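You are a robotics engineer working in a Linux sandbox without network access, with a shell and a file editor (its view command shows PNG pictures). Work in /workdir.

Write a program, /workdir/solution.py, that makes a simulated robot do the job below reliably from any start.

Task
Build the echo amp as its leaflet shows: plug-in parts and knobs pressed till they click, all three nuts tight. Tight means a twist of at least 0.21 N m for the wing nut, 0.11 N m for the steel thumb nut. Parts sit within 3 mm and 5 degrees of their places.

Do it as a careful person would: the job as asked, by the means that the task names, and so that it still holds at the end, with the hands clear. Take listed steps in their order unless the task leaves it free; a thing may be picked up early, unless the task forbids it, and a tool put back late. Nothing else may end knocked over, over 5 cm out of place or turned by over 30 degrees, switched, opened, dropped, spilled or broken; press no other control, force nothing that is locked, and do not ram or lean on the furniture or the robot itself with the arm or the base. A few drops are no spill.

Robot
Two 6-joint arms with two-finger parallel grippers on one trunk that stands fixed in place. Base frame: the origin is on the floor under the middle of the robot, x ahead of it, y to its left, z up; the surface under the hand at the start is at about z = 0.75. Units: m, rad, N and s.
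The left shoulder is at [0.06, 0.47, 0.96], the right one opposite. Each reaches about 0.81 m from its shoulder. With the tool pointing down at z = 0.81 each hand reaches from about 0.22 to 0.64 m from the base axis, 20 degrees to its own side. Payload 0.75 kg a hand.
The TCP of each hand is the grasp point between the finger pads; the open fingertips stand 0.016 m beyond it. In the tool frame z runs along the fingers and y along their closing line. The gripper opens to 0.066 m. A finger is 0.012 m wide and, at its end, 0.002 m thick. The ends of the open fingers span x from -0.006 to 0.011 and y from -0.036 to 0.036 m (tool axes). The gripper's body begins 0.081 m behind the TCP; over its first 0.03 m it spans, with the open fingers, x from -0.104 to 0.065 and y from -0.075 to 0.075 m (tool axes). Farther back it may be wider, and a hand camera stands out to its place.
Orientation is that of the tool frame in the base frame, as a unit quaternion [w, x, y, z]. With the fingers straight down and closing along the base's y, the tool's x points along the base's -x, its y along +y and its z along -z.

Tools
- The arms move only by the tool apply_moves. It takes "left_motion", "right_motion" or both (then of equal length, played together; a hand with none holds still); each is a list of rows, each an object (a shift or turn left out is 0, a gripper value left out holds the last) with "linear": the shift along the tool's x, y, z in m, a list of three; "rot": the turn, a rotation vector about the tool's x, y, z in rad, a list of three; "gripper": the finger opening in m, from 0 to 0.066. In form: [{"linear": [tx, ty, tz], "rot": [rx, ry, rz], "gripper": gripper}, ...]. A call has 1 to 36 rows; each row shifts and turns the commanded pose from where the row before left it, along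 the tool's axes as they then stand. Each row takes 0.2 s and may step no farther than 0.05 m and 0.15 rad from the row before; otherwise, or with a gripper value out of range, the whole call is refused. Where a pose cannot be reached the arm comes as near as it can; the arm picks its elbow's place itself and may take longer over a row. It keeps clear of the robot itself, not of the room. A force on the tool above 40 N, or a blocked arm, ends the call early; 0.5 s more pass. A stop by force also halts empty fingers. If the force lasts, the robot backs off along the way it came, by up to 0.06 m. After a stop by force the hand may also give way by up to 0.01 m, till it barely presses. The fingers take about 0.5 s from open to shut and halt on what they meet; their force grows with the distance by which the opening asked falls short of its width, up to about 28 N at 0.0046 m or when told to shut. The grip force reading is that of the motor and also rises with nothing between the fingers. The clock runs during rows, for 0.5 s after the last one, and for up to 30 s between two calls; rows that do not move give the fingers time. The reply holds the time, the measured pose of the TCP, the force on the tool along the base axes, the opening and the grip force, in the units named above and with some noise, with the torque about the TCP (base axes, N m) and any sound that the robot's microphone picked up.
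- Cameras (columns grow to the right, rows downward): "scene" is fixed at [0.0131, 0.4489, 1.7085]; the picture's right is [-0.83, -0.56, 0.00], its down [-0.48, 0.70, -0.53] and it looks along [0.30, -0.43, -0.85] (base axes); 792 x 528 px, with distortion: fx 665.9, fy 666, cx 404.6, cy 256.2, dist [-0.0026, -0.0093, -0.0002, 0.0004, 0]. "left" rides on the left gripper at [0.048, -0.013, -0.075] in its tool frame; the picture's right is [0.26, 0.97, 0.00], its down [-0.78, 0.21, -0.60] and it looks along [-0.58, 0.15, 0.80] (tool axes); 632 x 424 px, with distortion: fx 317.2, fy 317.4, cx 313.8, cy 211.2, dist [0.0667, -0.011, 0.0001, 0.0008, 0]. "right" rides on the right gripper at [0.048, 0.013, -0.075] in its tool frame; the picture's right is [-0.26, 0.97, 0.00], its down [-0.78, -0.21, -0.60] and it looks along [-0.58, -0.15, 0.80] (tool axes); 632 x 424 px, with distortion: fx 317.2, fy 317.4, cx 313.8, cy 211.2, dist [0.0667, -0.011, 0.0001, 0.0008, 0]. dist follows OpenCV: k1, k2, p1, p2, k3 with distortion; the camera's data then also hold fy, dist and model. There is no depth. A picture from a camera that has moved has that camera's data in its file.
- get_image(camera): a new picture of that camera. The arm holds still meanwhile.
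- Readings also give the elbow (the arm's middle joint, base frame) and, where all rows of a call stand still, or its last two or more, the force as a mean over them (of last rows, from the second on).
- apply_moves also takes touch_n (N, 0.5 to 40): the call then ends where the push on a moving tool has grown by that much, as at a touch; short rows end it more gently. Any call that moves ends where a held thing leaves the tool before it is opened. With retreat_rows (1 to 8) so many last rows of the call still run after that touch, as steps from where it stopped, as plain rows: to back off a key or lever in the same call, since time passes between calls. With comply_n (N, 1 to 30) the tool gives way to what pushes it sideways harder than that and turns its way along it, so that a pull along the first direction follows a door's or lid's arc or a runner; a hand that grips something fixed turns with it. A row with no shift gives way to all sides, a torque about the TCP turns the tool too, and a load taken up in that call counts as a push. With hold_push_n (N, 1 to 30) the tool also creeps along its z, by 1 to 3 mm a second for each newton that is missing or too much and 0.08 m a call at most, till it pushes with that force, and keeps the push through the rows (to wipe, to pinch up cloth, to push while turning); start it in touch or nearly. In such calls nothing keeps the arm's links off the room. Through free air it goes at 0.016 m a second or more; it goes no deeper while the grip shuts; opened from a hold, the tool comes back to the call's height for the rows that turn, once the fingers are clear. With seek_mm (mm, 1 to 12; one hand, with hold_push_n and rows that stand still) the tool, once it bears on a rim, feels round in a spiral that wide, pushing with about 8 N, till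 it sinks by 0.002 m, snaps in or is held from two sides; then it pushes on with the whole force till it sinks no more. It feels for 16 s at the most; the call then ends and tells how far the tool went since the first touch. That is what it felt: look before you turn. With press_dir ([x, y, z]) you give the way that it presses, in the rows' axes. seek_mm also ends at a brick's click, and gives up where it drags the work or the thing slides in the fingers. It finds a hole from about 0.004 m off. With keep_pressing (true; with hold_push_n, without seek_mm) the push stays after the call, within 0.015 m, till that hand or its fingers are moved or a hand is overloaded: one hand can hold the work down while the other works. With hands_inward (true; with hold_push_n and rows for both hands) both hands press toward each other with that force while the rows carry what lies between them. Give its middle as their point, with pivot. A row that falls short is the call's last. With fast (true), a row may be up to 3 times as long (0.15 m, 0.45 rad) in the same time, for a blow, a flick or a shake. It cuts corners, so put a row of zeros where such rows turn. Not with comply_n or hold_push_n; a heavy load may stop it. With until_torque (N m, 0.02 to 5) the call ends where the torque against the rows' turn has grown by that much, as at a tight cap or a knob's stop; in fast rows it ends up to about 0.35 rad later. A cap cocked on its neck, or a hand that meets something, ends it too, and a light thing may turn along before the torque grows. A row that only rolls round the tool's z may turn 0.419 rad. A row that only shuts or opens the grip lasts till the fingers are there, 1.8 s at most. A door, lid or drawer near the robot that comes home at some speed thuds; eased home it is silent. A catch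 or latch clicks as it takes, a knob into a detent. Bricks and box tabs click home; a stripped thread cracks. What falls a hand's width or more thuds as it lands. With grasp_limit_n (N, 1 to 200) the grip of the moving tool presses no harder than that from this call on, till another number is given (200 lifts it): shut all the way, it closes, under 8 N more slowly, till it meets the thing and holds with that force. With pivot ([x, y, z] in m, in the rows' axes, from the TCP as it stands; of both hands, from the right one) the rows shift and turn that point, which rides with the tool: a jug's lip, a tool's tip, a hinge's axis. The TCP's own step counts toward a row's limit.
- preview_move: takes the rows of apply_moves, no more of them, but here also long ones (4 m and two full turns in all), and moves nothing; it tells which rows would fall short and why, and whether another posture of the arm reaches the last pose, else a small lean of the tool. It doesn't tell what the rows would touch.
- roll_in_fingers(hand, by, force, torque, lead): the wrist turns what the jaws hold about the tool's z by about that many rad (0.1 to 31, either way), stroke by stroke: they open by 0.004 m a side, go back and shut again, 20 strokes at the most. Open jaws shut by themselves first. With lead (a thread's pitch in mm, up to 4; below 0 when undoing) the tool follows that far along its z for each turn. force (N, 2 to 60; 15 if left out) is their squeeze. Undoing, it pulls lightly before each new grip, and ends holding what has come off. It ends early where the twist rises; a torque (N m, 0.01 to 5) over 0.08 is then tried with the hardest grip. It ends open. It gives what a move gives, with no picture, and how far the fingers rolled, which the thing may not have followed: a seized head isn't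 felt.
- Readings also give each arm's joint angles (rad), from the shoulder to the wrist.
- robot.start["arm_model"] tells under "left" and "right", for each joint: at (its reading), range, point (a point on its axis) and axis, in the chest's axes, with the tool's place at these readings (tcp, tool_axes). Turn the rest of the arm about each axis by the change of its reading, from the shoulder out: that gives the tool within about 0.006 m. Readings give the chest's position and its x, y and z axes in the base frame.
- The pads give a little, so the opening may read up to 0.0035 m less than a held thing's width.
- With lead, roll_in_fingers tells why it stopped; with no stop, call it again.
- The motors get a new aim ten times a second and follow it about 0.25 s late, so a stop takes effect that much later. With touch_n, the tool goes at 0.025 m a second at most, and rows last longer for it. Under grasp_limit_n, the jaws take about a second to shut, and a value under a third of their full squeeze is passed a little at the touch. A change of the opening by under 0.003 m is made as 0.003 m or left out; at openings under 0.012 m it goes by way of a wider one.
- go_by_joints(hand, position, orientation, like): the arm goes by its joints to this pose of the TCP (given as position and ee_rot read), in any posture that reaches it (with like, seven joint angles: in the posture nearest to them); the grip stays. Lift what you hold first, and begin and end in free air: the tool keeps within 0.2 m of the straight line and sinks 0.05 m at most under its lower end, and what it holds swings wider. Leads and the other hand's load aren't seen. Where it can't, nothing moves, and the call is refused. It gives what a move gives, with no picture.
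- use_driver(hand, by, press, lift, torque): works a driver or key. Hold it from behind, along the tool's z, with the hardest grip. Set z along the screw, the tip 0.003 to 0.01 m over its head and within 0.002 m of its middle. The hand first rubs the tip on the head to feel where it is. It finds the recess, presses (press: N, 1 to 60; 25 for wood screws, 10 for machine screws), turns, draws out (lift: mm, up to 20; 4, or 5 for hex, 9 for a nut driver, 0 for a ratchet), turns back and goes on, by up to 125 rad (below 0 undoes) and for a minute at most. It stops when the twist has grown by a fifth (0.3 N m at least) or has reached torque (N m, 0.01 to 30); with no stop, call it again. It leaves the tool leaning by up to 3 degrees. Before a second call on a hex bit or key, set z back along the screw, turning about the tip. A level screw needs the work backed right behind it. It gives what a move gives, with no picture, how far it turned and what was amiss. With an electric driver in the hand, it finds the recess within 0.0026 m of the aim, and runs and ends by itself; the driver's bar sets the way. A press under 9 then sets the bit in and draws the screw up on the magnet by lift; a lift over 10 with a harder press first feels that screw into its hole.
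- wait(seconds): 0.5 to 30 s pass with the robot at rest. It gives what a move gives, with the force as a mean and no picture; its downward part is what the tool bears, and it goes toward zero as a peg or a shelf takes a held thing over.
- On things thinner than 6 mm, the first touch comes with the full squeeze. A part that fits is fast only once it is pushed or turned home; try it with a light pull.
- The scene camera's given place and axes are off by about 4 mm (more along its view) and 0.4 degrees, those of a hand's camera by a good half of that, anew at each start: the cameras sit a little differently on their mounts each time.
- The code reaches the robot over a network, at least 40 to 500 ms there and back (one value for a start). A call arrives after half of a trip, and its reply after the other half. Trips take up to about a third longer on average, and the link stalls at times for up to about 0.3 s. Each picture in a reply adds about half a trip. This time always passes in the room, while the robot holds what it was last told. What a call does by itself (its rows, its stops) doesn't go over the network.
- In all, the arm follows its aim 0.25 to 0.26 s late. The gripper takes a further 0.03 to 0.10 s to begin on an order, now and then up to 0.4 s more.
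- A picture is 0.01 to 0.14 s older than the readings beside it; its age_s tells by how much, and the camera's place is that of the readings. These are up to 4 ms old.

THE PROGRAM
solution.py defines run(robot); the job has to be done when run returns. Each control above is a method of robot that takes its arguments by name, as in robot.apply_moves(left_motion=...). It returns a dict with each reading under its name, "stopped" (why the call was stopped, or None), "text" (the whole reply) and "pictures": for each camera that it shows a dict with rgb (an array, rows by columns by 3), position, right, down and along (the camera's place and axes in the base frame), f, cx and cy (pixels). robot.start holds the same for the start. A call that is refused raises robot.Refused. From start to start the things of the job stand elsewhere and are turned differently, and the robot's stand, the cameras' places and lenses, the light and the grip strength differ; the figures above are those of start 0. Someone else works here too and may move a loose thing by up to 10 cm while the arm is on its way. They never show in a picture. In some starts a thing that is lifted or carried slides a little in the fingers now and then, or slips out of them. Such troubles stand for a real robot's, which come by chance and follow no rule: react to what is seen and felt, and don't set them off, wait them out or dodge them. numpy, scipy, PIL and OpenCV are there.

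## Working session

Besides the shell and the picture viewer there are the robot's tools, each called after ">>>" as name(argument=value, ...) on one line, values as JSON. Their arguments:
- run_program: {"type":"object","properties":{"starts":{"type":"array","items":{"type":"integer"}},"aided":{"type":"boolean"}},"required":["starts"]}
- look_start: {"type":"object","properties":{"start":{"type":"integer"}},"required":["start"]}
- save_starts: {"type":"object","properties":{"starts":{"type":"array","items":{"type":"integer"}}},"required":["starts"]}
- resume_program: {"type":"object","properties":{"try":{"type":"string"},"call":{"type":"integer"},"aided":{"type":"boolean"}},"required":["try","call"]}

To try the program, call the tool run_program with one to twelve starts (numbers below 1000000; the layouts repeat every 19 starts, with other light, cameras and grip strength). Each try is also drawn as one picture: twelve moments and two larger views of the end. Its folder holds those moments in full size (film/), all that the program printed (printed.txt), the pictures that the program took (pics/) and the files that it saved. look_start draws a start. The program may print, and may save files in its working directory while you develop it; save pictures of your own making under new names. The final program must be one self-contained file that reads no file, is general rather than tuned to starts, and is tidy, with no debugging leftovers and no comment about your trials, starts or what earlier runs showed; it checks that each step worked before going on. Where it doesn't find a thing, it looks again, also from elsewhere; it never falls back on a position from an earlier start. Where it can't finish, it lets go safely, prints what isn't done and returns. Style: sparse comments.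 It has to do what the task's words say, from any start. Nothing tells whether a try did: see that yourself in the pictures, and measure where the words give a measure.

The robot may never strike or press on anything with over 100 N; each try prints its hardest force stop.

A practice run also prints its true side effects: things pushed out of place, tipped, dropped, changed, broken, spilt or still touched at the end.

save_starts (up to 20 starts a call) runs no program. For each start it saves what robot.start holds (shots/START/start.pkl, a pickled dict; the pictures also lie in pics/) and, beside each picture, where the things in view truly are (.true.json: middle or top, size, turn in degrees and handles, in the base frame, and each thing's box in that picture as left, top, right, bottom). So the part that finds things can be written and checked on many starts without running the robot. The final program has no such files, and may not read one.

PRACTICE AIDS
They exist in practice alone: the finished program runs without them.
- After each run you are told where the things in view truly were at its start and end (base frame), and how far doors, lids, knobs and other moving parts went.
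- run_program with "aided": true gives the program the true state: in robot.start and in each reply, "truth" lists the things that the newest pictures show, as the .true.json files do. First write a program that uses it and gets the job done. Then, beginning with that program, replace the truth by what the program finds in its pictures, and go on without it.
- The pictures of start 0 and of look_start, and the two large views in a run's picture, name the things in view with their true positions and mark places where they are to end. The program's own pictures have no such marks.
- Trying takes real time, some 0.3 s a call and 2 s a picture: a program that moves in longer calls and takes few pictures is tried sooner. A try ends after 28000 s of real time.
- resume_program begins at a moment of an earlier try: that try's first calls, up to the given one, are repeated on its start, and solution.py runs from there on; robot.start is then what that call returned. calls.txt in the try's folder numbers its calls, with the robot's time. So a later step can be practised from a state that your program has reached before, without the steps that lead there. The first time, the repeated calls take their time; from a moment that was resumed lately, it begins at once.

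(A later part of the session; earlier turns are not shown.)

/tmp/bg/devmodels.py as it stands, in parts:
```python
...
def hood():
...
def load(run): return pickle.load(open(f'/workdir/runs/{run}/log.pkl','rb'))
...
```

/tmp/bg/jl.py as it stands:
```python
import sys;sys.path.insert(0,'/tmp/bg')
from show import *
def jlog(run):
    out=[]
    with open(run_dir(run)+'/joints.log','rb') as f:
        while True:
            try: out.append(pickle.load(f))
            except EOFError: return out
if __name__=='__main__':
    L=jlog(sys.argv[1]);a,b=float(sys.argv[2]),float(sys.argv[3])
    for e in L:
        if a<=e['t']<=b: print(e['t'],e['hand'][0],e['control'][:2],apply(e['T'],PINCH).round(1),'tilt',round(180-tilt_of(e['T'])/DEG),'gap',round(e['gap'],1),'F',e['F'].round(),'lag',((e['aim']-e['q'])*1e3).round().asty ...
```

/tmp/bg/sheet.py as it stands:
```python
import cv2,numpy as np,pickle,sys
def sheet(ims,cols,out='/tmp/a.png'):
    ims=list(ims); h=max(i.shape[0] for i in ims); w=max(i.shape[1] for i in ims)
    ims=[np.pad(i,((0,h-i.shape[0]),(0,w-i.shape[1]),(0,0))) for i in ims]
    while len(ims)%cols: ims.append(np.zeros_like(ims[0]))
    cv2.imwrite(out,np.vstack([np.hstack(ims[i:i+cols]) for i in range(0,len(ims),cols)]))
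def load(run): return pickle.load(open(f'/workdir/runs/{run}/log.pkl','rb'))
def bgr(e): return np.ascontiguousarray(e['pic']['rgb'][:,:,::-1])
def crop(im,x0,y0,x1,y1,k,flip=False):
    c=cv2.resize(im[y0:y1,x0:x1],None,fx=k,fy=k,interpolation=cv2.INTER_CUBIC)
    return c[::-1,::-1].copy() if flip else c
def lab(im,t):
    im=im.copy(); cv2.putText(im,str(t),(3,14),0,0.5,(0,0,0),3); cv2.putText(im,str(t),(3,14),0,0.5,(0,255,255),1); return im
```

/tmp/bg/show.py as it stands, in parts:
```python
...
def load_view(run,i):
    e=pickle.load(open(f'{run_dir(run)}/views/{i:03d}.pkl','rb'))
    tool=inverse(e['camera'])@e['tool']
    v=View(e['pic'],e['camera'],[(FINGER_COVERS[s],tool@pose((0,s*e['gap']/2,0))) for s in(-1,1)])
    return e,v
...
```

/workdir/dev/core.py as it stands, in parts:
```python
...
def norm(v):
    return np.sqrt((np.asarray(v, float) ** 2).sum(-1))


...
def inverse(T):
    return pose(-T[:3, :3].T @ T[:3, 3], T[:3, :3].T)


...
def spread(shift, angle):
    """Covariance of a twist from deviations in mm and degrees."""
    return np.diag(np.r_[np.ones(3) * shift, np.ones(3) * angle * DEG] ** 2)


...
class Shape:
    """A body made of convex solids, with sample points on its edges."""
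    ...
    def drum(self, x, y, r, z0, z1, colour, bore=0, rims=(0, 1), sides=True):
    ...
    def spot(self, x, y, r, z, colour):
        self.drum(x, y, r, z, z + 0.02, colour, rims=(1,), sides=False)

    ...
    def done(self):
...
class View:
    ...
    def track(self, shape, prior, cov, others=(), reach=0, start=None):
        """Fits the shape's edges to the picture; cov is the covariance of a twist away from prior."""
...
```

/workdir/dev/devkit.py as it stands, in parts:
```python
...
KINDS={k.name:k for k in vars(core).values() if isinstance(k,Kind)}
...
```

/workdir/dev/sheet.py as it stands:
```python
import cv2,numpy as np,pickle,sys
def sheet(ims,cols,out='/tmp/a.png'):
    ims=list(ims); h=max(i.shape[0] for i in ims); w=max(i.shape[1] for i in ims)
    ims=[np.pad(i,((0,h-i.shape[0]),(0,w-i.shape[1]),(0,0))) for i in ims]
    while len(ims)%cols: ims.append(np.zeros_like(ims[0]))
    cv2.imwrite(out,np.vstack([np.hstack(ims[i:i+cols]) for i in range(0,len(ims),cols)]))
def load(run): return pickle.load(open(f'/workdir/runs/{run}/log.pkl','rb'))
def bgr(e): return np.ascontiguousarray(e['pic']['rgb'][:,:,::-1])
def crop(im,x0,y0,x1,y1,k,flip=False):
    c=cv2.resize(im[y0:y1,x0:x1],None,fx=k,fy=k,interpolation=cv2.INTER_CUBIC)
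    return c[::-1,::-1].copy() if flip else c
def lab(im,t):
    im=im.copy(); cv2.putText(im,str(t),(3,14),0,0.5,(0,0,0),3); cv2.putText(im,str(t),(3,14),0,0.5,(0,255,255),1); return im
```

View /tmp/a.png

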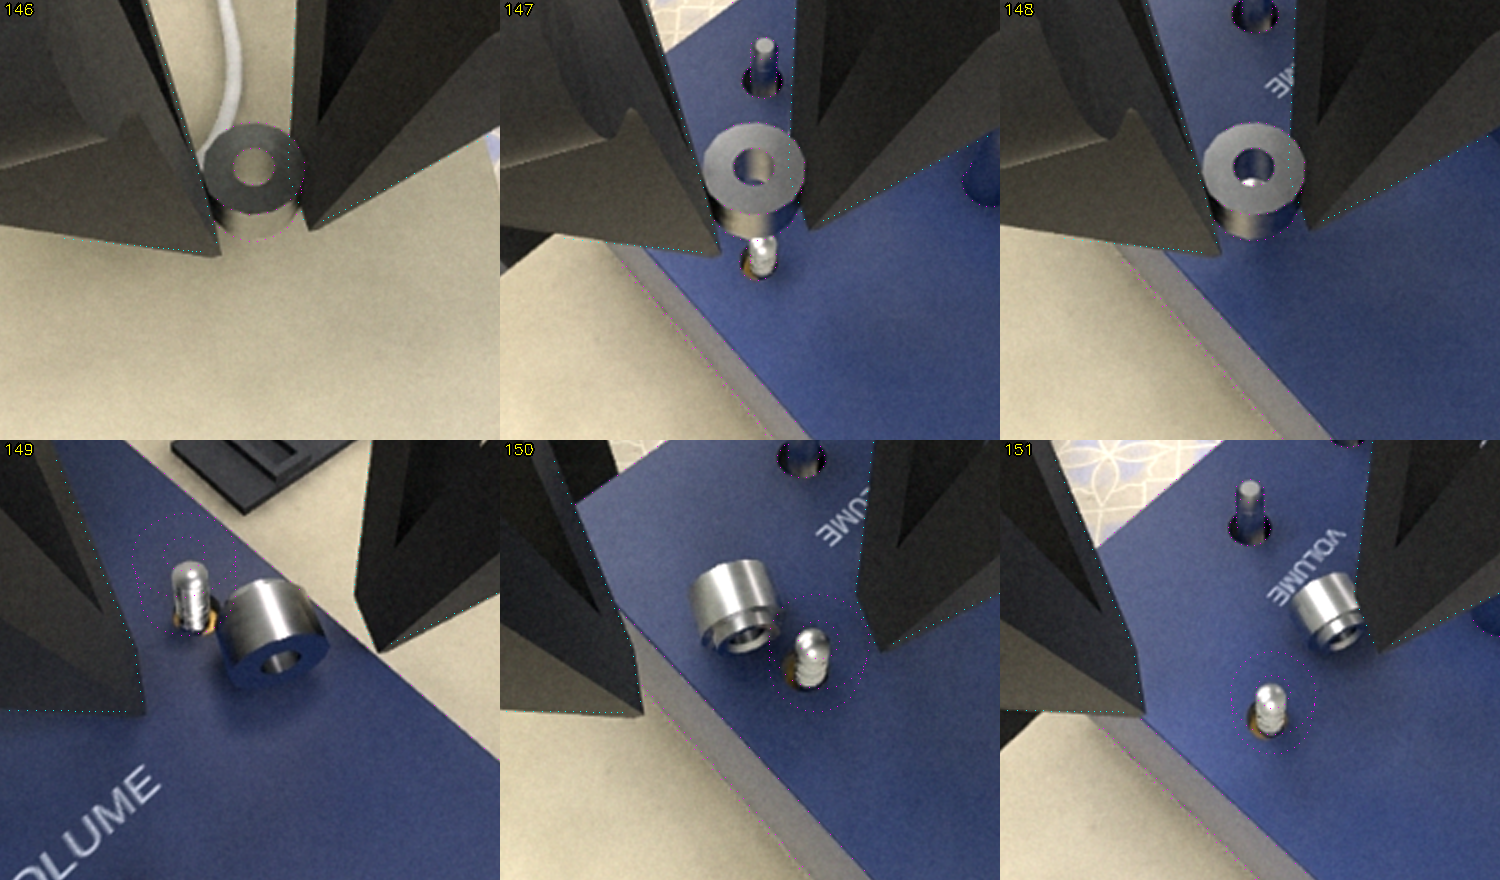

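```bash
cd /workdir/dev; cat t50.py | head -30; cat jl.py | head -30; ls ../runs/067_start248 | head -20; grep -n "log.pkl\|calls" devkit.py | head; sed -n 110,250p src/p5_arm.py
```

```text
# entry statistics per kind
import glob,re,collections,numpy as np,sys
S=collections.defaultdict(list)
for d in sorted(glob.glob('/workdir/runs/0[5-9]*_start*')):
    if int(d.split('/')[-1][:3])<int(sys.argv[1]): continue
    try: lines=open(d+'/log.txt').read().split('\n')
    except: continue
    k=None;cur=None
    for l in lines:
        m=re.match(r'===== \d+ (.*)',l)
        if m: k=m[1]
        m=re.match(r'\s+enter (\d+) (\d+) \[(.*?)\] \[(.*?)\] \[(.*?)\] \[(.*?)\]',l)
        if m:
            if m[1]=='0': cur=[d.split('/')[-1]];S[k].append(cur)
            cur.append((*map(float,m[4].split()),float(m[6].split()[2])))
        elif cur and 'press' in l and cur[-1]!='P' and cur[-1]!='S': cur.append('P')
        if cur and 'snap' in l and cur[-1]!='S': cur.append('S')
for k,v in S.items():
    n=[sum(isinstance(x,tuple) for x in c) for c in v]
    print(k,len(v),'attempts',dict(sorted(collections.Counter(n).items())))
    if k in sys.argv[2:]:
        for c,m in zip(v,n):
            if m>1: print('    ',c[0],' '.join(x if isinstance(x,str) else f'{x[0]:.1f}/{x[1]:.1f}' for x in c[1:]))
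import sys;sys.path.insert(0,'/workdir/dev')
from show import *
def jlog(run):
    out=[]
    with open(run_dir(run)+'/joints.log','rb') as f:
        while True:
            try: out.append(pickle.load(f))
            except EOFError: return out
if __name__=='__main__':
    L=jlog(sys.argv[1]);a,b=float(sys.argv[2]),float(sys.argv[3])
    for e in L:
        if a<=e['t']<=b: print(e['t'],e['hand'][0],e['control'][:2],apply(e['T'],PINCH).round(1),'tilt',round(180-tilt_of(e['T'])/DEG),'gap',round(e['gap'],1),'F',e['F'].round(),'lag',((e['aim']-e['q'])*1e3).round().astype(int),e['held'] or '',e['stop'] or '')
calls.txt
f1.state
f2.state
f3.state
f4.state
f5.state
f6.state
film
film.png
joints.log
log.txt
pics
printed.txt
s10_1.state
s11_1.state
s12_1.state
s13_1.state
s14_1.state
s15_1.state
s16_1.state
66:    print('SAVED',name,'call',b.robot.calls,'t',max(a.reply['time'] for a in b.arms))
70:    def __init__(s,robot,calls=0): s._r=robot;s.calls=calls;s.start=robot.start;s.Refused=robot.Refused;s.verbose=False;s.truth=None
74:            s.calls+=1
76:            except s.Refused as e: print('    REFUSED',s.calls,n,e,np.round(k.get('like',0),2));raise
79:            if r.get('stopped') or extra: print(f'    #{s.calls} {n[:2]} t={r.get("time")}',(r.get("stopped") or '')[:90],[l[:150] for l in extra if not l.startswith('stopped (')])
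93:def resume(robot,run,name,calls):
94:    robot=Counting(robot,calls);b=restore(robot,glob.glob(f'/workdir/runs/{run}*/{name}.state')[0]);return robot,b
100:    calls=0;Refused=Exception
138:        NS[0]+=1;print('\nFAIL',repr(e),where(e));SUM.append(f'#{self.robot.calls} v{NV[0]} s{getattr(self,"step",0)} {str(e)[:55]} [{where(e)[:40]}]');save(self,f'f{NS[0]}')
    def jacobian(self):
        J, twists = np.zeros((6, len(self.kalman.cov))), self.twists(self.q + self.bend(self.q))
        J[:, self.slot] = np.c_[twists, twists * self.torques(self.q), np.eye(6)]
        return J

    def correct(self, step):
        self.state += step
        self.refresh()

    def exact_joints(self):
        """The joint readings, made finer by the pose reading."""
        weight = np.r_[np.full(3, 1 / 0.04), np.full(3, 1 / 6e-4)]
        J = self.twists(self.q) * weight[:, None]
        miss = twist_between(shifted(chain(self.q)[0], self.shoulder), self.read) * weight
        return self.q + np.linalg.solve(J.T @ J + np.eye(6) / 3e-4 ** 2, J.T @ miss)

    def spare_reach(self, T):
        return joints_for(shifted(T, -self.shoulder))[1]

    def joints(self, T):
        """The joint readings at which the tool truly has this pose."""
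        q = joints_for(shifted(nudged(T, -self.state[12:]), -self.shoulder))[0]
        return q - self.bend(q)

    def trail(self, motion):
        return SAG + BAND * np.tanh(motion / 0.006) + self.lean_on(self.load * UP, self.place)

    def listen(self, reply):
        self.heard += "".join(line for line in reply["text"].splitlines() if line.startswith("heard"))

    def call(self, control, **arguments):
        reply = getattr(self.robot, control)(**arguments)
        self.take_in(reply)
        self.listen(reply)
        if reply["stopped"] or "out of reach" in reply["text"]:
            self.aim, self.lead = self.exact_joints(), np.zeros(6)
        if reply["stopped"]:
            raise (Overloaded if "force" in reply["stopped"] else Stopped)(reply["stopped"])

    def follow(self, path, opening=None):
        """Plays joint aims as rows; slowly with a load, and near full stretch, where friction reads as a large force."""
        aims, fastest = [self.aim], 0.8 if self.held else 1
        for q in path:
            fine = chain(np.linspace(aims[-1], q, 21))[0]
            shift, swing = norm(np.diff(fine[:, :3, 3], axis=0)), norm(np.diff(fine[:, :3, :3], axis=0)).max(1)
            length = max(20 * shift.max() / 46, 20 * swing.max() / 0.12, np.abs(q - aims[-1]).max() / 0.14)
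            count = int(length / np.clip(min(q[2], aims[-1][2]) - 0.2, 0.45, fastest) ** 2) + 1
            aims += list(np.linspace(aims[-1], q, count + 1)[1:])
        poses = chain(np.array(aims))[0]
        steps = [inverse(a) @ b for a, b in zip(poses, poses[1:])]
        self.opening = self.opening if opening is None else opening
        rows = [{"linear": (s[:3, 3] / 1000).tolist(), "rot": turn_vector(s[:3, :3]).tolist(),
                 "gripper": float(self.opening) / 1000} for s in steps]
        for k in range(0, len(rows), 36):
            self.aim = aims[min(k + 36, len(rows))]
            self.call("apply_moves", **{f"{self.name}_motion": rows[k:k + 36]})

    def pause(self):
        self.call("wait", seconds=0.5)

    def grip(self, opening):
        try:
            self.follow([self.aim], opening)
        except Stopped:
            self.follow([self.aim], opening)

    def line(self, A, B, pace=25.0):
        """Joint angles along a straight way from one true pose to another."""
        step = twist_between(A, B)
        count = int(max(norm(step[:3]) / pace, norm(step[3:]) / 0.1)) + 1
        return [self.joints(nudged(A, step * (k + 1) / count)) for k in range(count)]

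    def go(self, q):
        """One smooth move of the joints to these aims."""
        T = shifted(chain(q)[0], self.shoulder)
        x, y, z, w = Rotation.from_matrix(T[:3, :3]).as_quat()
        before, self.aim = self.aim, q
        try:
            self.call("go_by_joints", hand=self.name, position=(T[:3, 3] / 1000).tolist(),
                      orientation=[w, x, y, z], like=np.insert(q * self.signs, 2, 0).tolist())
        except self.robot.Refused:
            self.aim = before
            self.follow([q, q])

    def reach(self, T):
        q = self.joints(T)
        self.go(q + self.lead + self.trail(q - self.exact_joints()))

    def land(self, T):
        """Comes down to T from a hop in which all joints move. They trail alike each time, so it learns."""
        q = self.joints(T)
        J = (lever(T[:3, 3], apply(T, PINCH)) @ self.twists(q))[:3]
        sway = np.r_[1, -np.linalg.solve(J[:, 1:4], J[:, 0]), 0, 2.5]
        size = self.held.shape.radius if self.held else 1
        up = self.joints(raised(T, HOP)) + SWAY * sway * min(1, 3.2 / np.abs(sway).max(), 80 / size)
        self.go(up + self.lead + self.trail(up - q))
        self.offset = self.lead + self.trail(q - up)
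        self.go(q + self.offset)
        self.lead = np.clip(self.lead + 0.5 * np.clip(q - self.exact_joints(), -0.006, 0.006), -0.012, 0.012)

    def sink(self, depth):
        """Goes on straight down after a landing."""
        q = self.aim - self.offset
        self.go(joints_for(raised(chain(q)[0], -depth))[0] + self.offset)

    def lean_on(self, force, point):
        """Leads the joints so that the tool, where it stands, bears on this point with this force."""
        wrench = np.r_[force, np.cross(point - self.place, force)]
        return self.twists(self.q).T @ wrench / STIFFNESS

    def relax(self):
        self.go(self.exact_joints() + SAG)

    def rise(self, height):
        start, short = self.T, 0.0
        for _ in range(int(height / 40) + 4):
            if self.place[Z] > start[Z, 3] + height - 3:
                return
            part = min(height, self.place[Z] - start[Z, 3] + 40)
            self.reach(raised(start, part + short))
            short = np.clip(short + start[Z, 3] + part - self.place[Z], 0, 15)

    def twist(self, angle, pace, limit=np.inf):
        """Rolls in steps, by this angle or up to a torque. The joint is a spring: its lag tells the torque at each step."""
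        start, turned, torques = self.aim, 0.0, [0.0]
        angle = min(angle, HIGHEST[5] - start[5])
        while turned < angle and torques[-1] < limit:
            turned = min(turned + (pace if torques[-1] < 0.7 * limit else 0.13), angle)
            self.go(start + turned * np.eye(6)[5])
            torques.append((self.aim - self.exact_joints())[5] * STIFFNESS[5] / 1000)
        return np.array(torques[1:])

    def picture(self):
        reply = self.robot.get_image(camera=self.name)
        picture = reply["pictures"][self.name]
        self.listen(reply)
        self.moved_to(camera_pose(picture) @ inverse(self.mount))
        return picture
```

```bash
cd /workdir/dev; python3 jl.py 067_start248 1646 1666 | cut -c1-150; echo; python3 jl.py 067_start248 1395 1412 | cut -c1-150| head -0; grep -h -A1 "===== 1[56]" ../runs/06[5-7]_*/log.txt | head -0; python3 - <<'EOF'
import glob,re
rows=[]
for d in sorted(glob.glob('/workdir/runs/0[56][0-9]_start*')):
    try: L=open(d+'/log.txt').read().split('\n')
    except: continue
    k=None
    for i,l in enumerate(L):
        m=re.match(r'===== \d+ (.*)',l)
        if m: k=m[1]
        if k=='thumb nut' and l.startswith('   enter'):
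            nxt=next((x for x in L[i+1:i+12] if x.startswith('   stroke') or x.startswith('   enter') or 'FAIL' in x),'')
            m=re.match(r'\s+enter (\d+) (\d+) \[(.*?)\] \[(.*?)\] \[(.*?)\] \[(.*?)\]',l)
            a=list(map(float,m[4].split())); f=list(map(float,m[6].split()))
            rows.append((d[-12:],int(m[1]),a[0],a[1],f[2],nxt[:60]))
import numpy as np
print(len(rows)); A=np.array([r[2:5] for r in rows]); print(np.percentile(A,[5,25,50,75,95,99],axis=0).round(2))
for r in rows:
    if r[2]>1.0 or r[3]>7.1 or r[4]>10 or r[1]>0: print(r)
EOF
```

```text
1648.8 r ap [302.6 -21.3 853.5] tilt 3 gap 12.9 F [-4. -9.  1.] lag [  1  -3 -20  -1   3  -2] thumb nut 
1649.9 r go [304.9 -18.1 854.7] tilt 6 gap 12.9 F [-0. -0.  1.] lag [  2 -17  -6  -5  -6   4] thumb nut 
1650.7 r go [303.7 -20.9 829.7] tilt 3 gap 12.9 F [-2. -2.  2.] lag [-3 -7  0  7 -4 -7] thumb nut 
1651.8 r go [303.6 -21.9 843. ] tilt 6 gap 12.9 F [ 0. -0. -6.] lag [  3 -34 -19  -6   6   1] thumb nut 
1652.7 r go [304.2 -20.9 831.8] tilt 3 gap 12.9 F [1. 2. 3.] lag [-2 -5 -1  6 -2 -1] thumb nut 
1653.5 r go [304.4 -20.1 827.6] tilt 3 gap 12.9 F [-0.  1.  9.] lag [ -1  -2   7   2 -11   0] thumb nut 
1654.3 r go [304.5 -20.3 826.8] tilt 3 gap 12.9 F [ 4.  7. 13.] lag [-1  4 10  5 -5  2] thumb nut 
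1655.0 r go [305.1 -21.2 824.9] tilt 3 gap 12.9 F [ 3.  4. 13.] lag [ 3  9 13  4  2  3] thumb nut 
1655.9 r go [305.4 -21.8 821.4] tilt 3 gap 12.9 F [ 4.  7. 13.] lag [ 4  9 12  4  1  1] thumb nut 
1657.0 r go [304.1 -23.3 817.6] tilt 3 gap 12.6 F [4. 7. 9.] lag [ 4  2 11  3  4  8] thumb nut 
1658.1 r go [302.1 -25.3 816.4] tilt 3 gap 12.6 F [ 1.  0. 10.] lag [4 2 7 2 2 7] thumb nut 
1659.2 r go [299.3 -27.2 816.4] tilt 3 gap 12.2 F [ 2.  2. 12.] lag [ 5  3  5 -1 -7  9] thumb nut 
1660.3 r go [296.5 -27.  816.3] tilt 3 gap 12.6 F [ 2.  4. 14.] lag [  2   4   4  -1 -11  14] thumb nut 
1661.4 r go [293.2 -25.1 816.2] tilt 3 gap 12.6 F [-4. -5. 12.] lag [ -3   4   4  -1 -13  12] thumb nut 
1662.5 r go [290.9 -22.8 816.3] tilt 3 gap 12.2 F [-2. -4. 12.] lag [ -6   5   3  -5 -12  13] thumb nut 
1663.7 r go [289.7 -18.4 816.2] tilt 3 gap 12.2 F [-1.  3. 10.] lag [-12   5   3  -4  -2  13] thumb nut 
1664.7 r ap [289.6 -20.1 816.2] tilt 3 gap 33.7 F [-3. -4. 13.] lag [-10   5   2  -5  -9   5]  
1665.8 r go [289.2 -20.8 822.1] tilt 3 gap 34.3 F [-1.  0. -6.] lag [  0 -37 -18  -2   9   1]  
Traceback (most recent call last):
  File "<stdin>", line 13, in <module>
TypeError: 'NoneType' object is not subscriptable
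```

```bash
cd /workdir/dev; python3 - <<'EOF'
import json,glob
for f in glob.glob('/workdir/shots/3/pics/*scene*.true.json')[:1]:
    d=json.load(open(f))
    for t in (d if isinstance(d,list) else d.get('things',d)):
        if 'nut' in str(t): print(t)
EOF
cat > _t.py <<'EOF'
from show import *
ims=[]
for run,i,c in (('067_start248',149,(303,113)),('067_start248',150,(322,165)),('067_start250',120,(338,80)),('067_start250',119,(330,158)),('067_start248',148,(313,160)),('067_start248',118,(330,160))):
    e,v=load_view(run,i)
    im=np.clip(v.rgb*v.gain*1.1,0,255).astype(np.uint8)[:,:,::-1].copy()
    im=cv2.resize(im[c[1]-40:c[1]+40,c[0]-40:c[0]+40],None,fx=6,fy=6,interpolation=cv2.INTER_CUBIC)
    ims.append(lab(im[::-1,::-1].copy(),f'{run} {i}'))
sheet(ims,3)
EOF
python3 _t.py
```

```text
{'name': 'wing nut', 'centre': [0.44, 0.427, 0.757], 'size': [0.032, 0.013, 0.013], 'yaw': -153.0, 'tilt': 0, 'foot_top_z': [0.75, 0.763], 'box': [134, 186, 144, 207]}
{'name': 'steel thumb nut', 'centre': [0.638, -0.433, 0.755], 'size': [0.014, 0.014, 0.01], 'yaw': 168.0, 'tilt': 0, 'foot_top_z': [0.75, 0.76]}
{'name': 'steel thumb nut', 'centre': [0.637, -0.254, 0.755], 'size': [0.014, 0.014, 0.01], 'yaw': 65.0, 'tilt': 0, 'foot_top_z': [0.75, 0.76], 'box': [564, 133, 574, 144]}
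```

View /tmp/a.png

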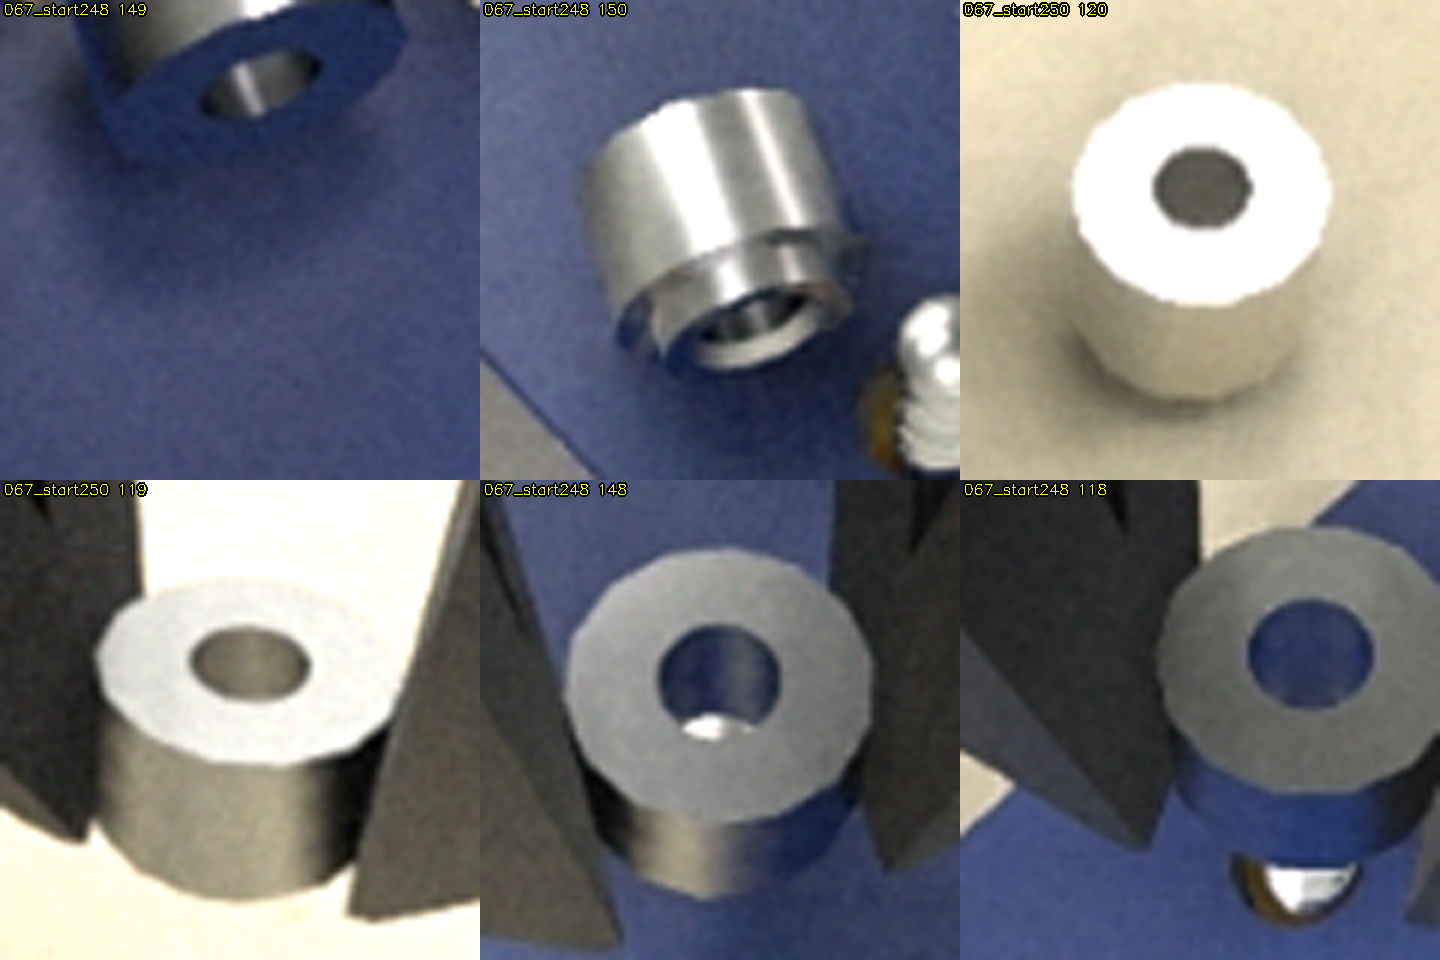

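```bash
cd /workdir/dev; cat > _t.py <<'EOF'
from show import *
import re
def nut(zb,r=6.95,top=10,bore=2.8):
    s=Shape(1.2); s.drum(0,0,r,zb,top,STEEL)
    if zb: s.drum(0,0,5.3,0,zb,STEEL,rims=(0,))
    s.spot(0,0,bore,top,BORE); return s.done()
V=[]
for run in sorted(glob.glob('/workdir/runs/06[67]_*')):
    L=open(run+'/log.txt').read()
    ids=[int(m[1]) for m in re.finditer(r'  v(\d+) [lr]\|thumb [01]\.\d\d/\d+ [\d.]+ [\d.]+\nPLAN',L)]
    ids+=[int(m[1]) for m in re.finditer(r'  v(\d+) [lr]\|hood[^\n]*\|thumb [01][^\n]*\n   stroke [135] ',L)][:3]
    for i in ids:
        e,v=load_view(run.split('/')[-1],i)
        bodies=[(KINDS[n].shape,T) for n,T,_ in e['things']]
        k=min((k for k in range(len(bodies)) if e['things'][k][0]=='thumb nut'),key=lambda k:norm(bodies[k][1][:3,3]-e['tool'][:3,3]))
        V.append((v,bodies[k][1],bodies[:k]+bodies[k+1:]))
print(len(V))
for args in [(0,),(1,),(1.5,),(2,),(2.5,),(3,),(2,6.8),(2,7.1),(2,6.95,10,2.65),(2,6.95,10,2.95)]:
    s=nut(*args); F=[v.track(s,T,spread(1.5,0.4),o) for v,T,o in V]
    print(args,np.mean([f.share for f in F]).round(3),np.mean([f.count for f in F]).round(1),np.mean([f.T[:3,3]-T[:3,3] for f,(v,T,o) in zip(F,V)],0).round(2))
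EOF
OMP_NUM_THREADS=1 python3 _t.py
```

```text
104
(0,) 0.816 61.2 [-0.04 -0.02 -0.  ]
(1,) 0.847 62.4 [-0.03 -0.01 -0.04]
(1.5,) 0.883 64.9 [-0.02 -0.01 -0.07]
(2,) 0.889 65.0 [-0.02 -0.02 -0.03]
(2.5,) 0.885 65.2 [-0.03 -0.03  0.04]
(3,) 0.868 64.0 [-0.03 -0.03  0.05]
(2, 6.8) 0.89 65.3 [-0.25 -0.32  1.26]
(2, 7.1) 0.874 65.2 [ 0.2   0.28 -1.32]
(2, 6.95, 10, 2.65) 0.875 64.1 [-0.03 -0.01  0.08]
(2, 6.95, 10, 2.95) 0.882 64.6 [-0.    0.   -0.13]
```

```bash
cd /workdir/dev; cat > _t.py <<'EOF'
from show import *
import re
def nut(zb,r=6.95,top=10,bore=2.8):
    s=Shape(1.2); s.drum(0,0,r,zb,top,STEEL)
    if zb: s.drum(0,0,5.3,0,zb,STEEL,rims=(0,))
    s.spot(0,0,bore,top,BORE); return s.done()
s=nut(2)
for run in sorted(glob.glob('/workdir/runs/067_*')):
    L=open(run+'/log.txt').read()
    for m in re.finditer(r'  v(\d+) ([lr])\|hood[^\n]*\|thumb [01][^\n]*\n   enter 0([^\n]*)',L):
        i=int(m[1])
        e,v=load_view(run.split('/')[-1],i)
        bodies=[(KINDS[n].shape,T) for n,T,_ in e['things']]
        k=min((k for k in range(len(bodies)) if e['things'][k][0]=='thumb nut'),key=lambda k:norm(bodies[k][1][:3,3]-e['tool'][:3,3]))
        T=bodies[k][1];o=bodies[:k]+bodies[k+1:]
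        f=v.track(s,T,spread(1.0,8),o); f=v.track(s,f.T,spread(1.0,8),o)
        tool=e['tool']; R=tool[:3,:3].T
        print(run[-3:],i,m[2],'old',(inverse(tool)@T)[:3,3].round(1),(R@T[:3,2]/DEG)[:2].round(),'new',(inverse(tool)@f.T)[:3,3].round(1),(R@f.T[:3,2]/DEG)[:2].round(),round(f.share,2),m[3][2:60])
EOF
OMP_NUM_THREADS=1 python3 _t.py
```

```text
239 119 l old [ 0.1  0.2 17.5] [ 3. -0.] new [ 0.8 -0.1 16.9] [1. 0.] 0.93  [ 0.48 13.71] [0.85 8.41] [0. 0. 0.] [ 2.1 -0.3  9.2]
239 144 r old [-0.3 -0.1 17.3] [3. 1.] new [ 0.7  0.1 16.7] [0. 0.] 0.94  [ 0.75 14.34] [0.51 5.72] [0. 0. 0.] [1.  2.1 5.2]
239 168 l old [14.1 40.4 33. ] [ 0. -0.] new [14.3 40.2 32.4] [-0. -1.] 0.89  [ 0.48 14.44] [0.33 5.62] [0. 0. 0.] [ 0.6 -3.1  3.6]
239 172 l old [61.3 45.8 34.7] [0. 0.] new [61.3 45.8 34.7] [0. 0.] 0.0  [ 0.31 13.79] [0.25 6.78] [0. 0. 0.] [ 1.  -1.   4.3]
239 176 l old [-72.   10.6  32.3] [1. 0.] new [-72.2  10.6  32.1] [2. 0.] 0.87  [ 0.15 13.19] [0.48 6.8 ] [0. 0. 0.] [ 2.  -3.1  4.3]
239 183 l old [ 19.1 -37.4  36.3] [8. 0.] new [ 19.1 -37.5  36.3] [8. 1.] 0.97  [ 0.56 12.94] [0.79 6.33] [0. 0. 0.] [ 1.7 -3.6  4.2]
240 134 l old [ 0.2 -0.4 17.2] [ 3. -0.] new [ 1.1 -0.5 16.6] [ 0. -0.] 0.97  [ 0.21 14.01] [0.65 5.91] [0. 0. 0.] [ 0.4 -1.8  3.9]
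240 164 r old [-0.5 -0.1 18. ] [3. 0.] new [ 0.   0.2 17.8] [ 1. -1.] 0.86  [ 0.16 13.72] [1.28 5.93] [0. 0. 0.] [-0.1  2.   3.6]
240 191 l old [15.6 40.4 34.6] [-0.  0.] new [15.7 40.2 34.1] [-0. -0.] 0.89  [ 0.68 13.75] [0.34 6.65] [0. 0. 0.] [ 1.2 -2.   4. ]
240 195 l old [48.6 59.3 34.9] [ 0. -0.] new [48.6 59.3 34.7] [-0. -0.] 0.88  [ 0.52 12.92] [0.36 7.14] [0. 0. 0.] [ 0.8 -1.6  4.2]
240 202 l old [-71.1  -9.7  35.4] [0. 0.] new [-71.2  -9.8  35.4] [0. 1.] 0.87  [ 0.63 13.24] [0.05 6.94] [0. 0. 0.] [ 1.  -1.3  4.3]
240 206 l old [-37.5   9.7  35.3] [-0.  0.] new [-37.7   9.8  35.4] [ 0. -0.] 0.97  [ 0.46 12.95] [0.34 6.3 ] [0. 0. 0.] [ 1.6 -3.1  4.4]
241 121 r old [-0.8 -0.4 17. ] [4. 1.] new [-0.1 -0.4 16.8] [1. 1.] 0.95  [ 0.7  13.66] [1.36 5.94] [0. 0. 0.] [0.5 1.1 3.5]
241 150 r old [-0.3 -0.4 17.9] [3. 1.] new [ 0.1 -0.3 18. ] [1. 1.] 0.98  [ 0.45 13.52] [0.31 6.73] [0. 0. 0.] [0.1 1.  3.9]
241 180 l old [39.  12.6 43.6] [15. -0.] new [40.2 12.9 43.6] [ 9. -2.] 0.9  [ 0.84 12.66] [1.36 6.89] [0. 0. 0.] [ 0.8 -1.2  3.3]
241 188 l old [-72.4  13.5  31.1] [ 0. -0.] new [-72.8  13.6  31.5] [ 1. -0.] 0.95  [ 0.55 13.56] [0.82 6.53] [0. 0. 0.] [ 0.5 -1.1  3.9]
242 123 l old [ 1.9  0.4 17. ] [ 3. -0.] new [ 2.4  0.6 17.1] [ 0. -1.] 0.92  [ 0.58 12.22] [0.38 7.82] [0. 0. 0.] [ 3.3 -1.9  3.9]
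242 152 l old [ 1.2  0.6 17.5] [ 3. -0.] new [ 1.2  0.2 17.4] [3. 1.] 0.84  [ 0.38 14.31] [0.51 5.99] [0. 0. 0.] [ 2.  -0.5  4.1]
242 178 l old [-41.5   1.3  34.3] [ 0. -0.] new [-41.5   1.3  34.2] [ 1. -0.] 0.93  [ 0.31 13.6 ] [0.28 6.33] [0. 0. 0.] [ 2.  -0.6  4.2]
242 182 l old [-68.5  27.1  32.7] [0. 0.] new [-68.3  27.7  32.9] [ 0. -1.] 0.81  [ 0.42 13.68] [0.12 7.15] [0. 0. 0.] [ 1.5 -1.6  4.7]
242 190 l old [ -2.1 -42.4  33.3] [15. -0.] new [ -2.3 -42.4  33.4] [17.  1.] 0.98  [ 0.33 12.98] [0.68 7.03] [0. 0. 0.] [ 1.  -1.3  3. ]
243 118 r old [-0.3 -0.2 17.7] [3. 1.] new [ 0.3 -0.1 17.4] [0. 0.] 0.95  [ 0.43 14.15] [0.56 5.84] [0. 0. 0.] [0.6 2.1 4. ]
243 147 l old [-0.4  0.3 17.8] [ 3. -0.] new [ 0.4  0.2 17.4] [ 0. -1.] 0.93  [ 0.55 12.51] [1.21 6.73] [0. 0. 0.] [ 1.5 -0.8  4.1]
243 175 l old [  8.4 -42.5  32.8] [-23.  -0.] new [  8.2 -42.6  33.2] [-22.   0.] 0.95  [ 0.69 12.8 ] [0.81 7.08] [0. 0. 0.] [ 1.6 -3.8  4. ]
244 143 r old [-0.5  0.1 17.5] [3. 0.] new [ 0.3  0.2 17. ] [0. 0.] 0.95  [ 0.49 13.81] [0.73 6.92] [0. 0. 0.] [0.7 3.2 4.1]
244 180 l old [ 0.8  0.3 17.8] [ 3. -0.] new [ 1.8  0.  16.9] [0. 0.] 0.97  [ 0.26 14.23] [0.66 5.92] [0. 0. 0.] [ 2.2 -1.   4.9]
244 210 l old [-8.1 41.2 31.9] [8. 0.] new [-8.  41.2 31.8] [8. 0.] 1.0  [ 0.61 11.41] [0.13 8.69] [0. 0. 0.] [ 1.5 -2.2  3.7]
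244 222 l old [46.4  1.1 33.8] [-1. -0.] new [46.6  0.8 34.2] [-2.  1.] 1.0  [ 0.51 12.86] [0.24 6.93] [0. 0. 0.] [ 1.2 -1.1  4.1]
245 140 l old [ 1.2  0.1 17.4] [ 3. -0.] new [ 1.9 -0.  17.1] [ 1. -0.] 0.89  [ 0.17 13.94] [0.51 5.96] [0. 0. 0.] [0.1 0.4 3.5]
245 170 r old [-0.   0.3 17.1] [3. 0.] new [ 0.3  0.5 17.4] [0. 0.] 0.96  [ 0.38 13.5 ] [1.04 6.88] [0. 0. 0.] [0.5 1.7 4.1]
245 195 l old [ 4.8 42.4 35.1] [0. 1.] new [ 4.9 42.4 35.1] [0. 0.] 0.83  [ 0.59 12.99] [0.97 7.36] [0. 0. 0.] [ 0.  -1.3  4.3]
245 199 l old [31.4 69.3 34.6] [0. 1.] new [31.3 69.5 34.8] [-0.  0.] 0.83  [ 0.3  13.01] [0.68 6.63] [0. 0. 0.] [ 0.5 -0.9  3.6]
245 207 l old [-38.6  10.6  32.8] [1. 0.] new [-38.8  10.8  32.8] [ 1. -0.] 0.94  [ 0.44 13.28] [0.46 6.59] [0. 0. 0.] [ 0.1 -1.4  3.7]
246 136 l old [-0.8  0.6 17.1] [ 3. -1.] new [-0.1  0.4 16.5] [ 1. -0.] 0.98  [ 0.58 14.11] [0.22 8.51] [0. 0. 0.] [ 1.   0.9 12.3]
246 167 r old [-1.2 -0.7 17.3] [4. 0.] new [-0.3 -0.4 16.2] [2. 0.] 0.96  [ 0.52 13.11] [0.43 8.76] [0. 0. 0.] [ 0.4  1.6 15.7]
246 190 l old [ 2.  42.5 34.8] [ 1. -0.] new [ 2.  42.5 34.7] [ 1. -1.] 0.88  [ 0.62 13.9 ] [0.37 6.3 ] [0. 0. 0.] [ 1.3 -0.7  3.8]
246 194 l old [29.4 69.5 35.1] [-0.  0.] new [29.4 69.6 35.2] [ 0. -0.] 0.84  [ 0.44 13.24] [0.13 6.54] [0. 0. 0.] [ 0.7 -0.7  3.6]
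246 202 l old [-42.   -1.1  33.4] [1. 0.] new [-42.   -1.2  33.3] [1. 1.] 0.89  [ 0.67 13.54] [0.41 7.15] [0. 0. 0.] [ 0.7 -0.9  4.2]
247 132 l old [-0.2  0.6 17.6] [ 3. -0.] new [ 1.1  0.2 16.1] [-0.  0.] 0.95  [ 0.24 14.08] [0.2  7.56] [0. 0. 0.] [ 0.9 -0.6  7.2]
247 161 r old [-0.2 -0.6 17.2] [3. 1.] new [ 0.8 -0.3 16.5] [ 0. -0.] 0.98  [ 0.26 13.67] [1.55 7.45] [0. 0. 0.] [1.1 3.3 4.8]
247 188 l old [13.3 41.5 33.4] [-0. -0.] new [13.4 41.4 33.2] [ 0. -0.] 0.92  [ 0.58 12.86] [0.52 7.42] [0. 0. 0.] [ 1.3 -1.1  4.5]
247 192 l old [58.8 46.4 33.5] [0. 0.] new [58.7 46.5 33.4] [ 0. -0.] 0.95  [ 0.55 13.67] [0.67 6.75] [0. 0. 0.] [ 2.2 -1.4  3.7]
247 196 l old [-73.7  11.9  32.6] [0. 0.] new [-73.8  11.9  32.7] [-0.  0.] 0.92  [ 0.4  13.21] [0.42 7.1 ] [0. 0. 0.] [ 1.  -1.8  4.9]
247 203 l old [-36.2  22.1  31.3] [1. 0.] new [-36.1  22.2  31.4] [-0. -0.] 0.94  [ 0.48 13.57] [0.53 6.67] [0. 0. 0.] [ 1.4 -2.8  3.7]
248 118 l old [ 0.7  0.9 17.1] [ 3. -0.] new [ 1.4  0.9 16.8] [ 0. -0.] 0.97  [ 0.31 13.83] [0.65 6.65] [0. 0. 0.] [-0.1 -0.2  4.1]
248 148 r old [ 0.1 -0.7 17.8] [3. 0.] new [ 1.  -0.4 17. ] [ 1. -0.] 0.98  [ 0.4  14.08] [1.17 7.14] [0. 0. 0.] [ 2.6  4.3 12.7]
254 124 l old [-0.2 -0.2 17.6] [ 3. -0.] new [ 0.4 -0.5 17.3] [1. 0.] 0.92  [ 0.21 12.74] [0.8  8.55] [0. 0. 0.] [0.5 0.1 6.2]
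254 152 r old [-1.2 -0.2 17.4] [3. 1.] new [-0.2  0.1 16.4] [1. 0.] 0.93  [ 0.32 12.25] [0.16 7.31] [0. 0. 0.] [0.2 1.2 3.7]
254 179 l old [14.1 40.4 34.3] [0. 0.] new [14.  40.6 34.6] [ 0. -0.] 0.89  [ 0.5  13.93] [0.63 6.73] [0. 0. 0.] [ 0.6 -0.6  4.4]
254 183 l old [46.7 59.5 34.2] [0. 0.] new [46.7 59.7 34.6] [-0.  0.] 0.95  [ 0.55 12.96] [0.44 6.32] [0. 0. 0.] [ 0.9 -0.9  4.8]
254 191 l old [-39.2   9.5  34.3] [0. 0.] new [-39.2   9.5  34.3] [0. 1.] 0.96  [ 0.3  13.49] [0.68 6.21] [0. 0. 0.] [ 0.9 -1.4  4.5]
```

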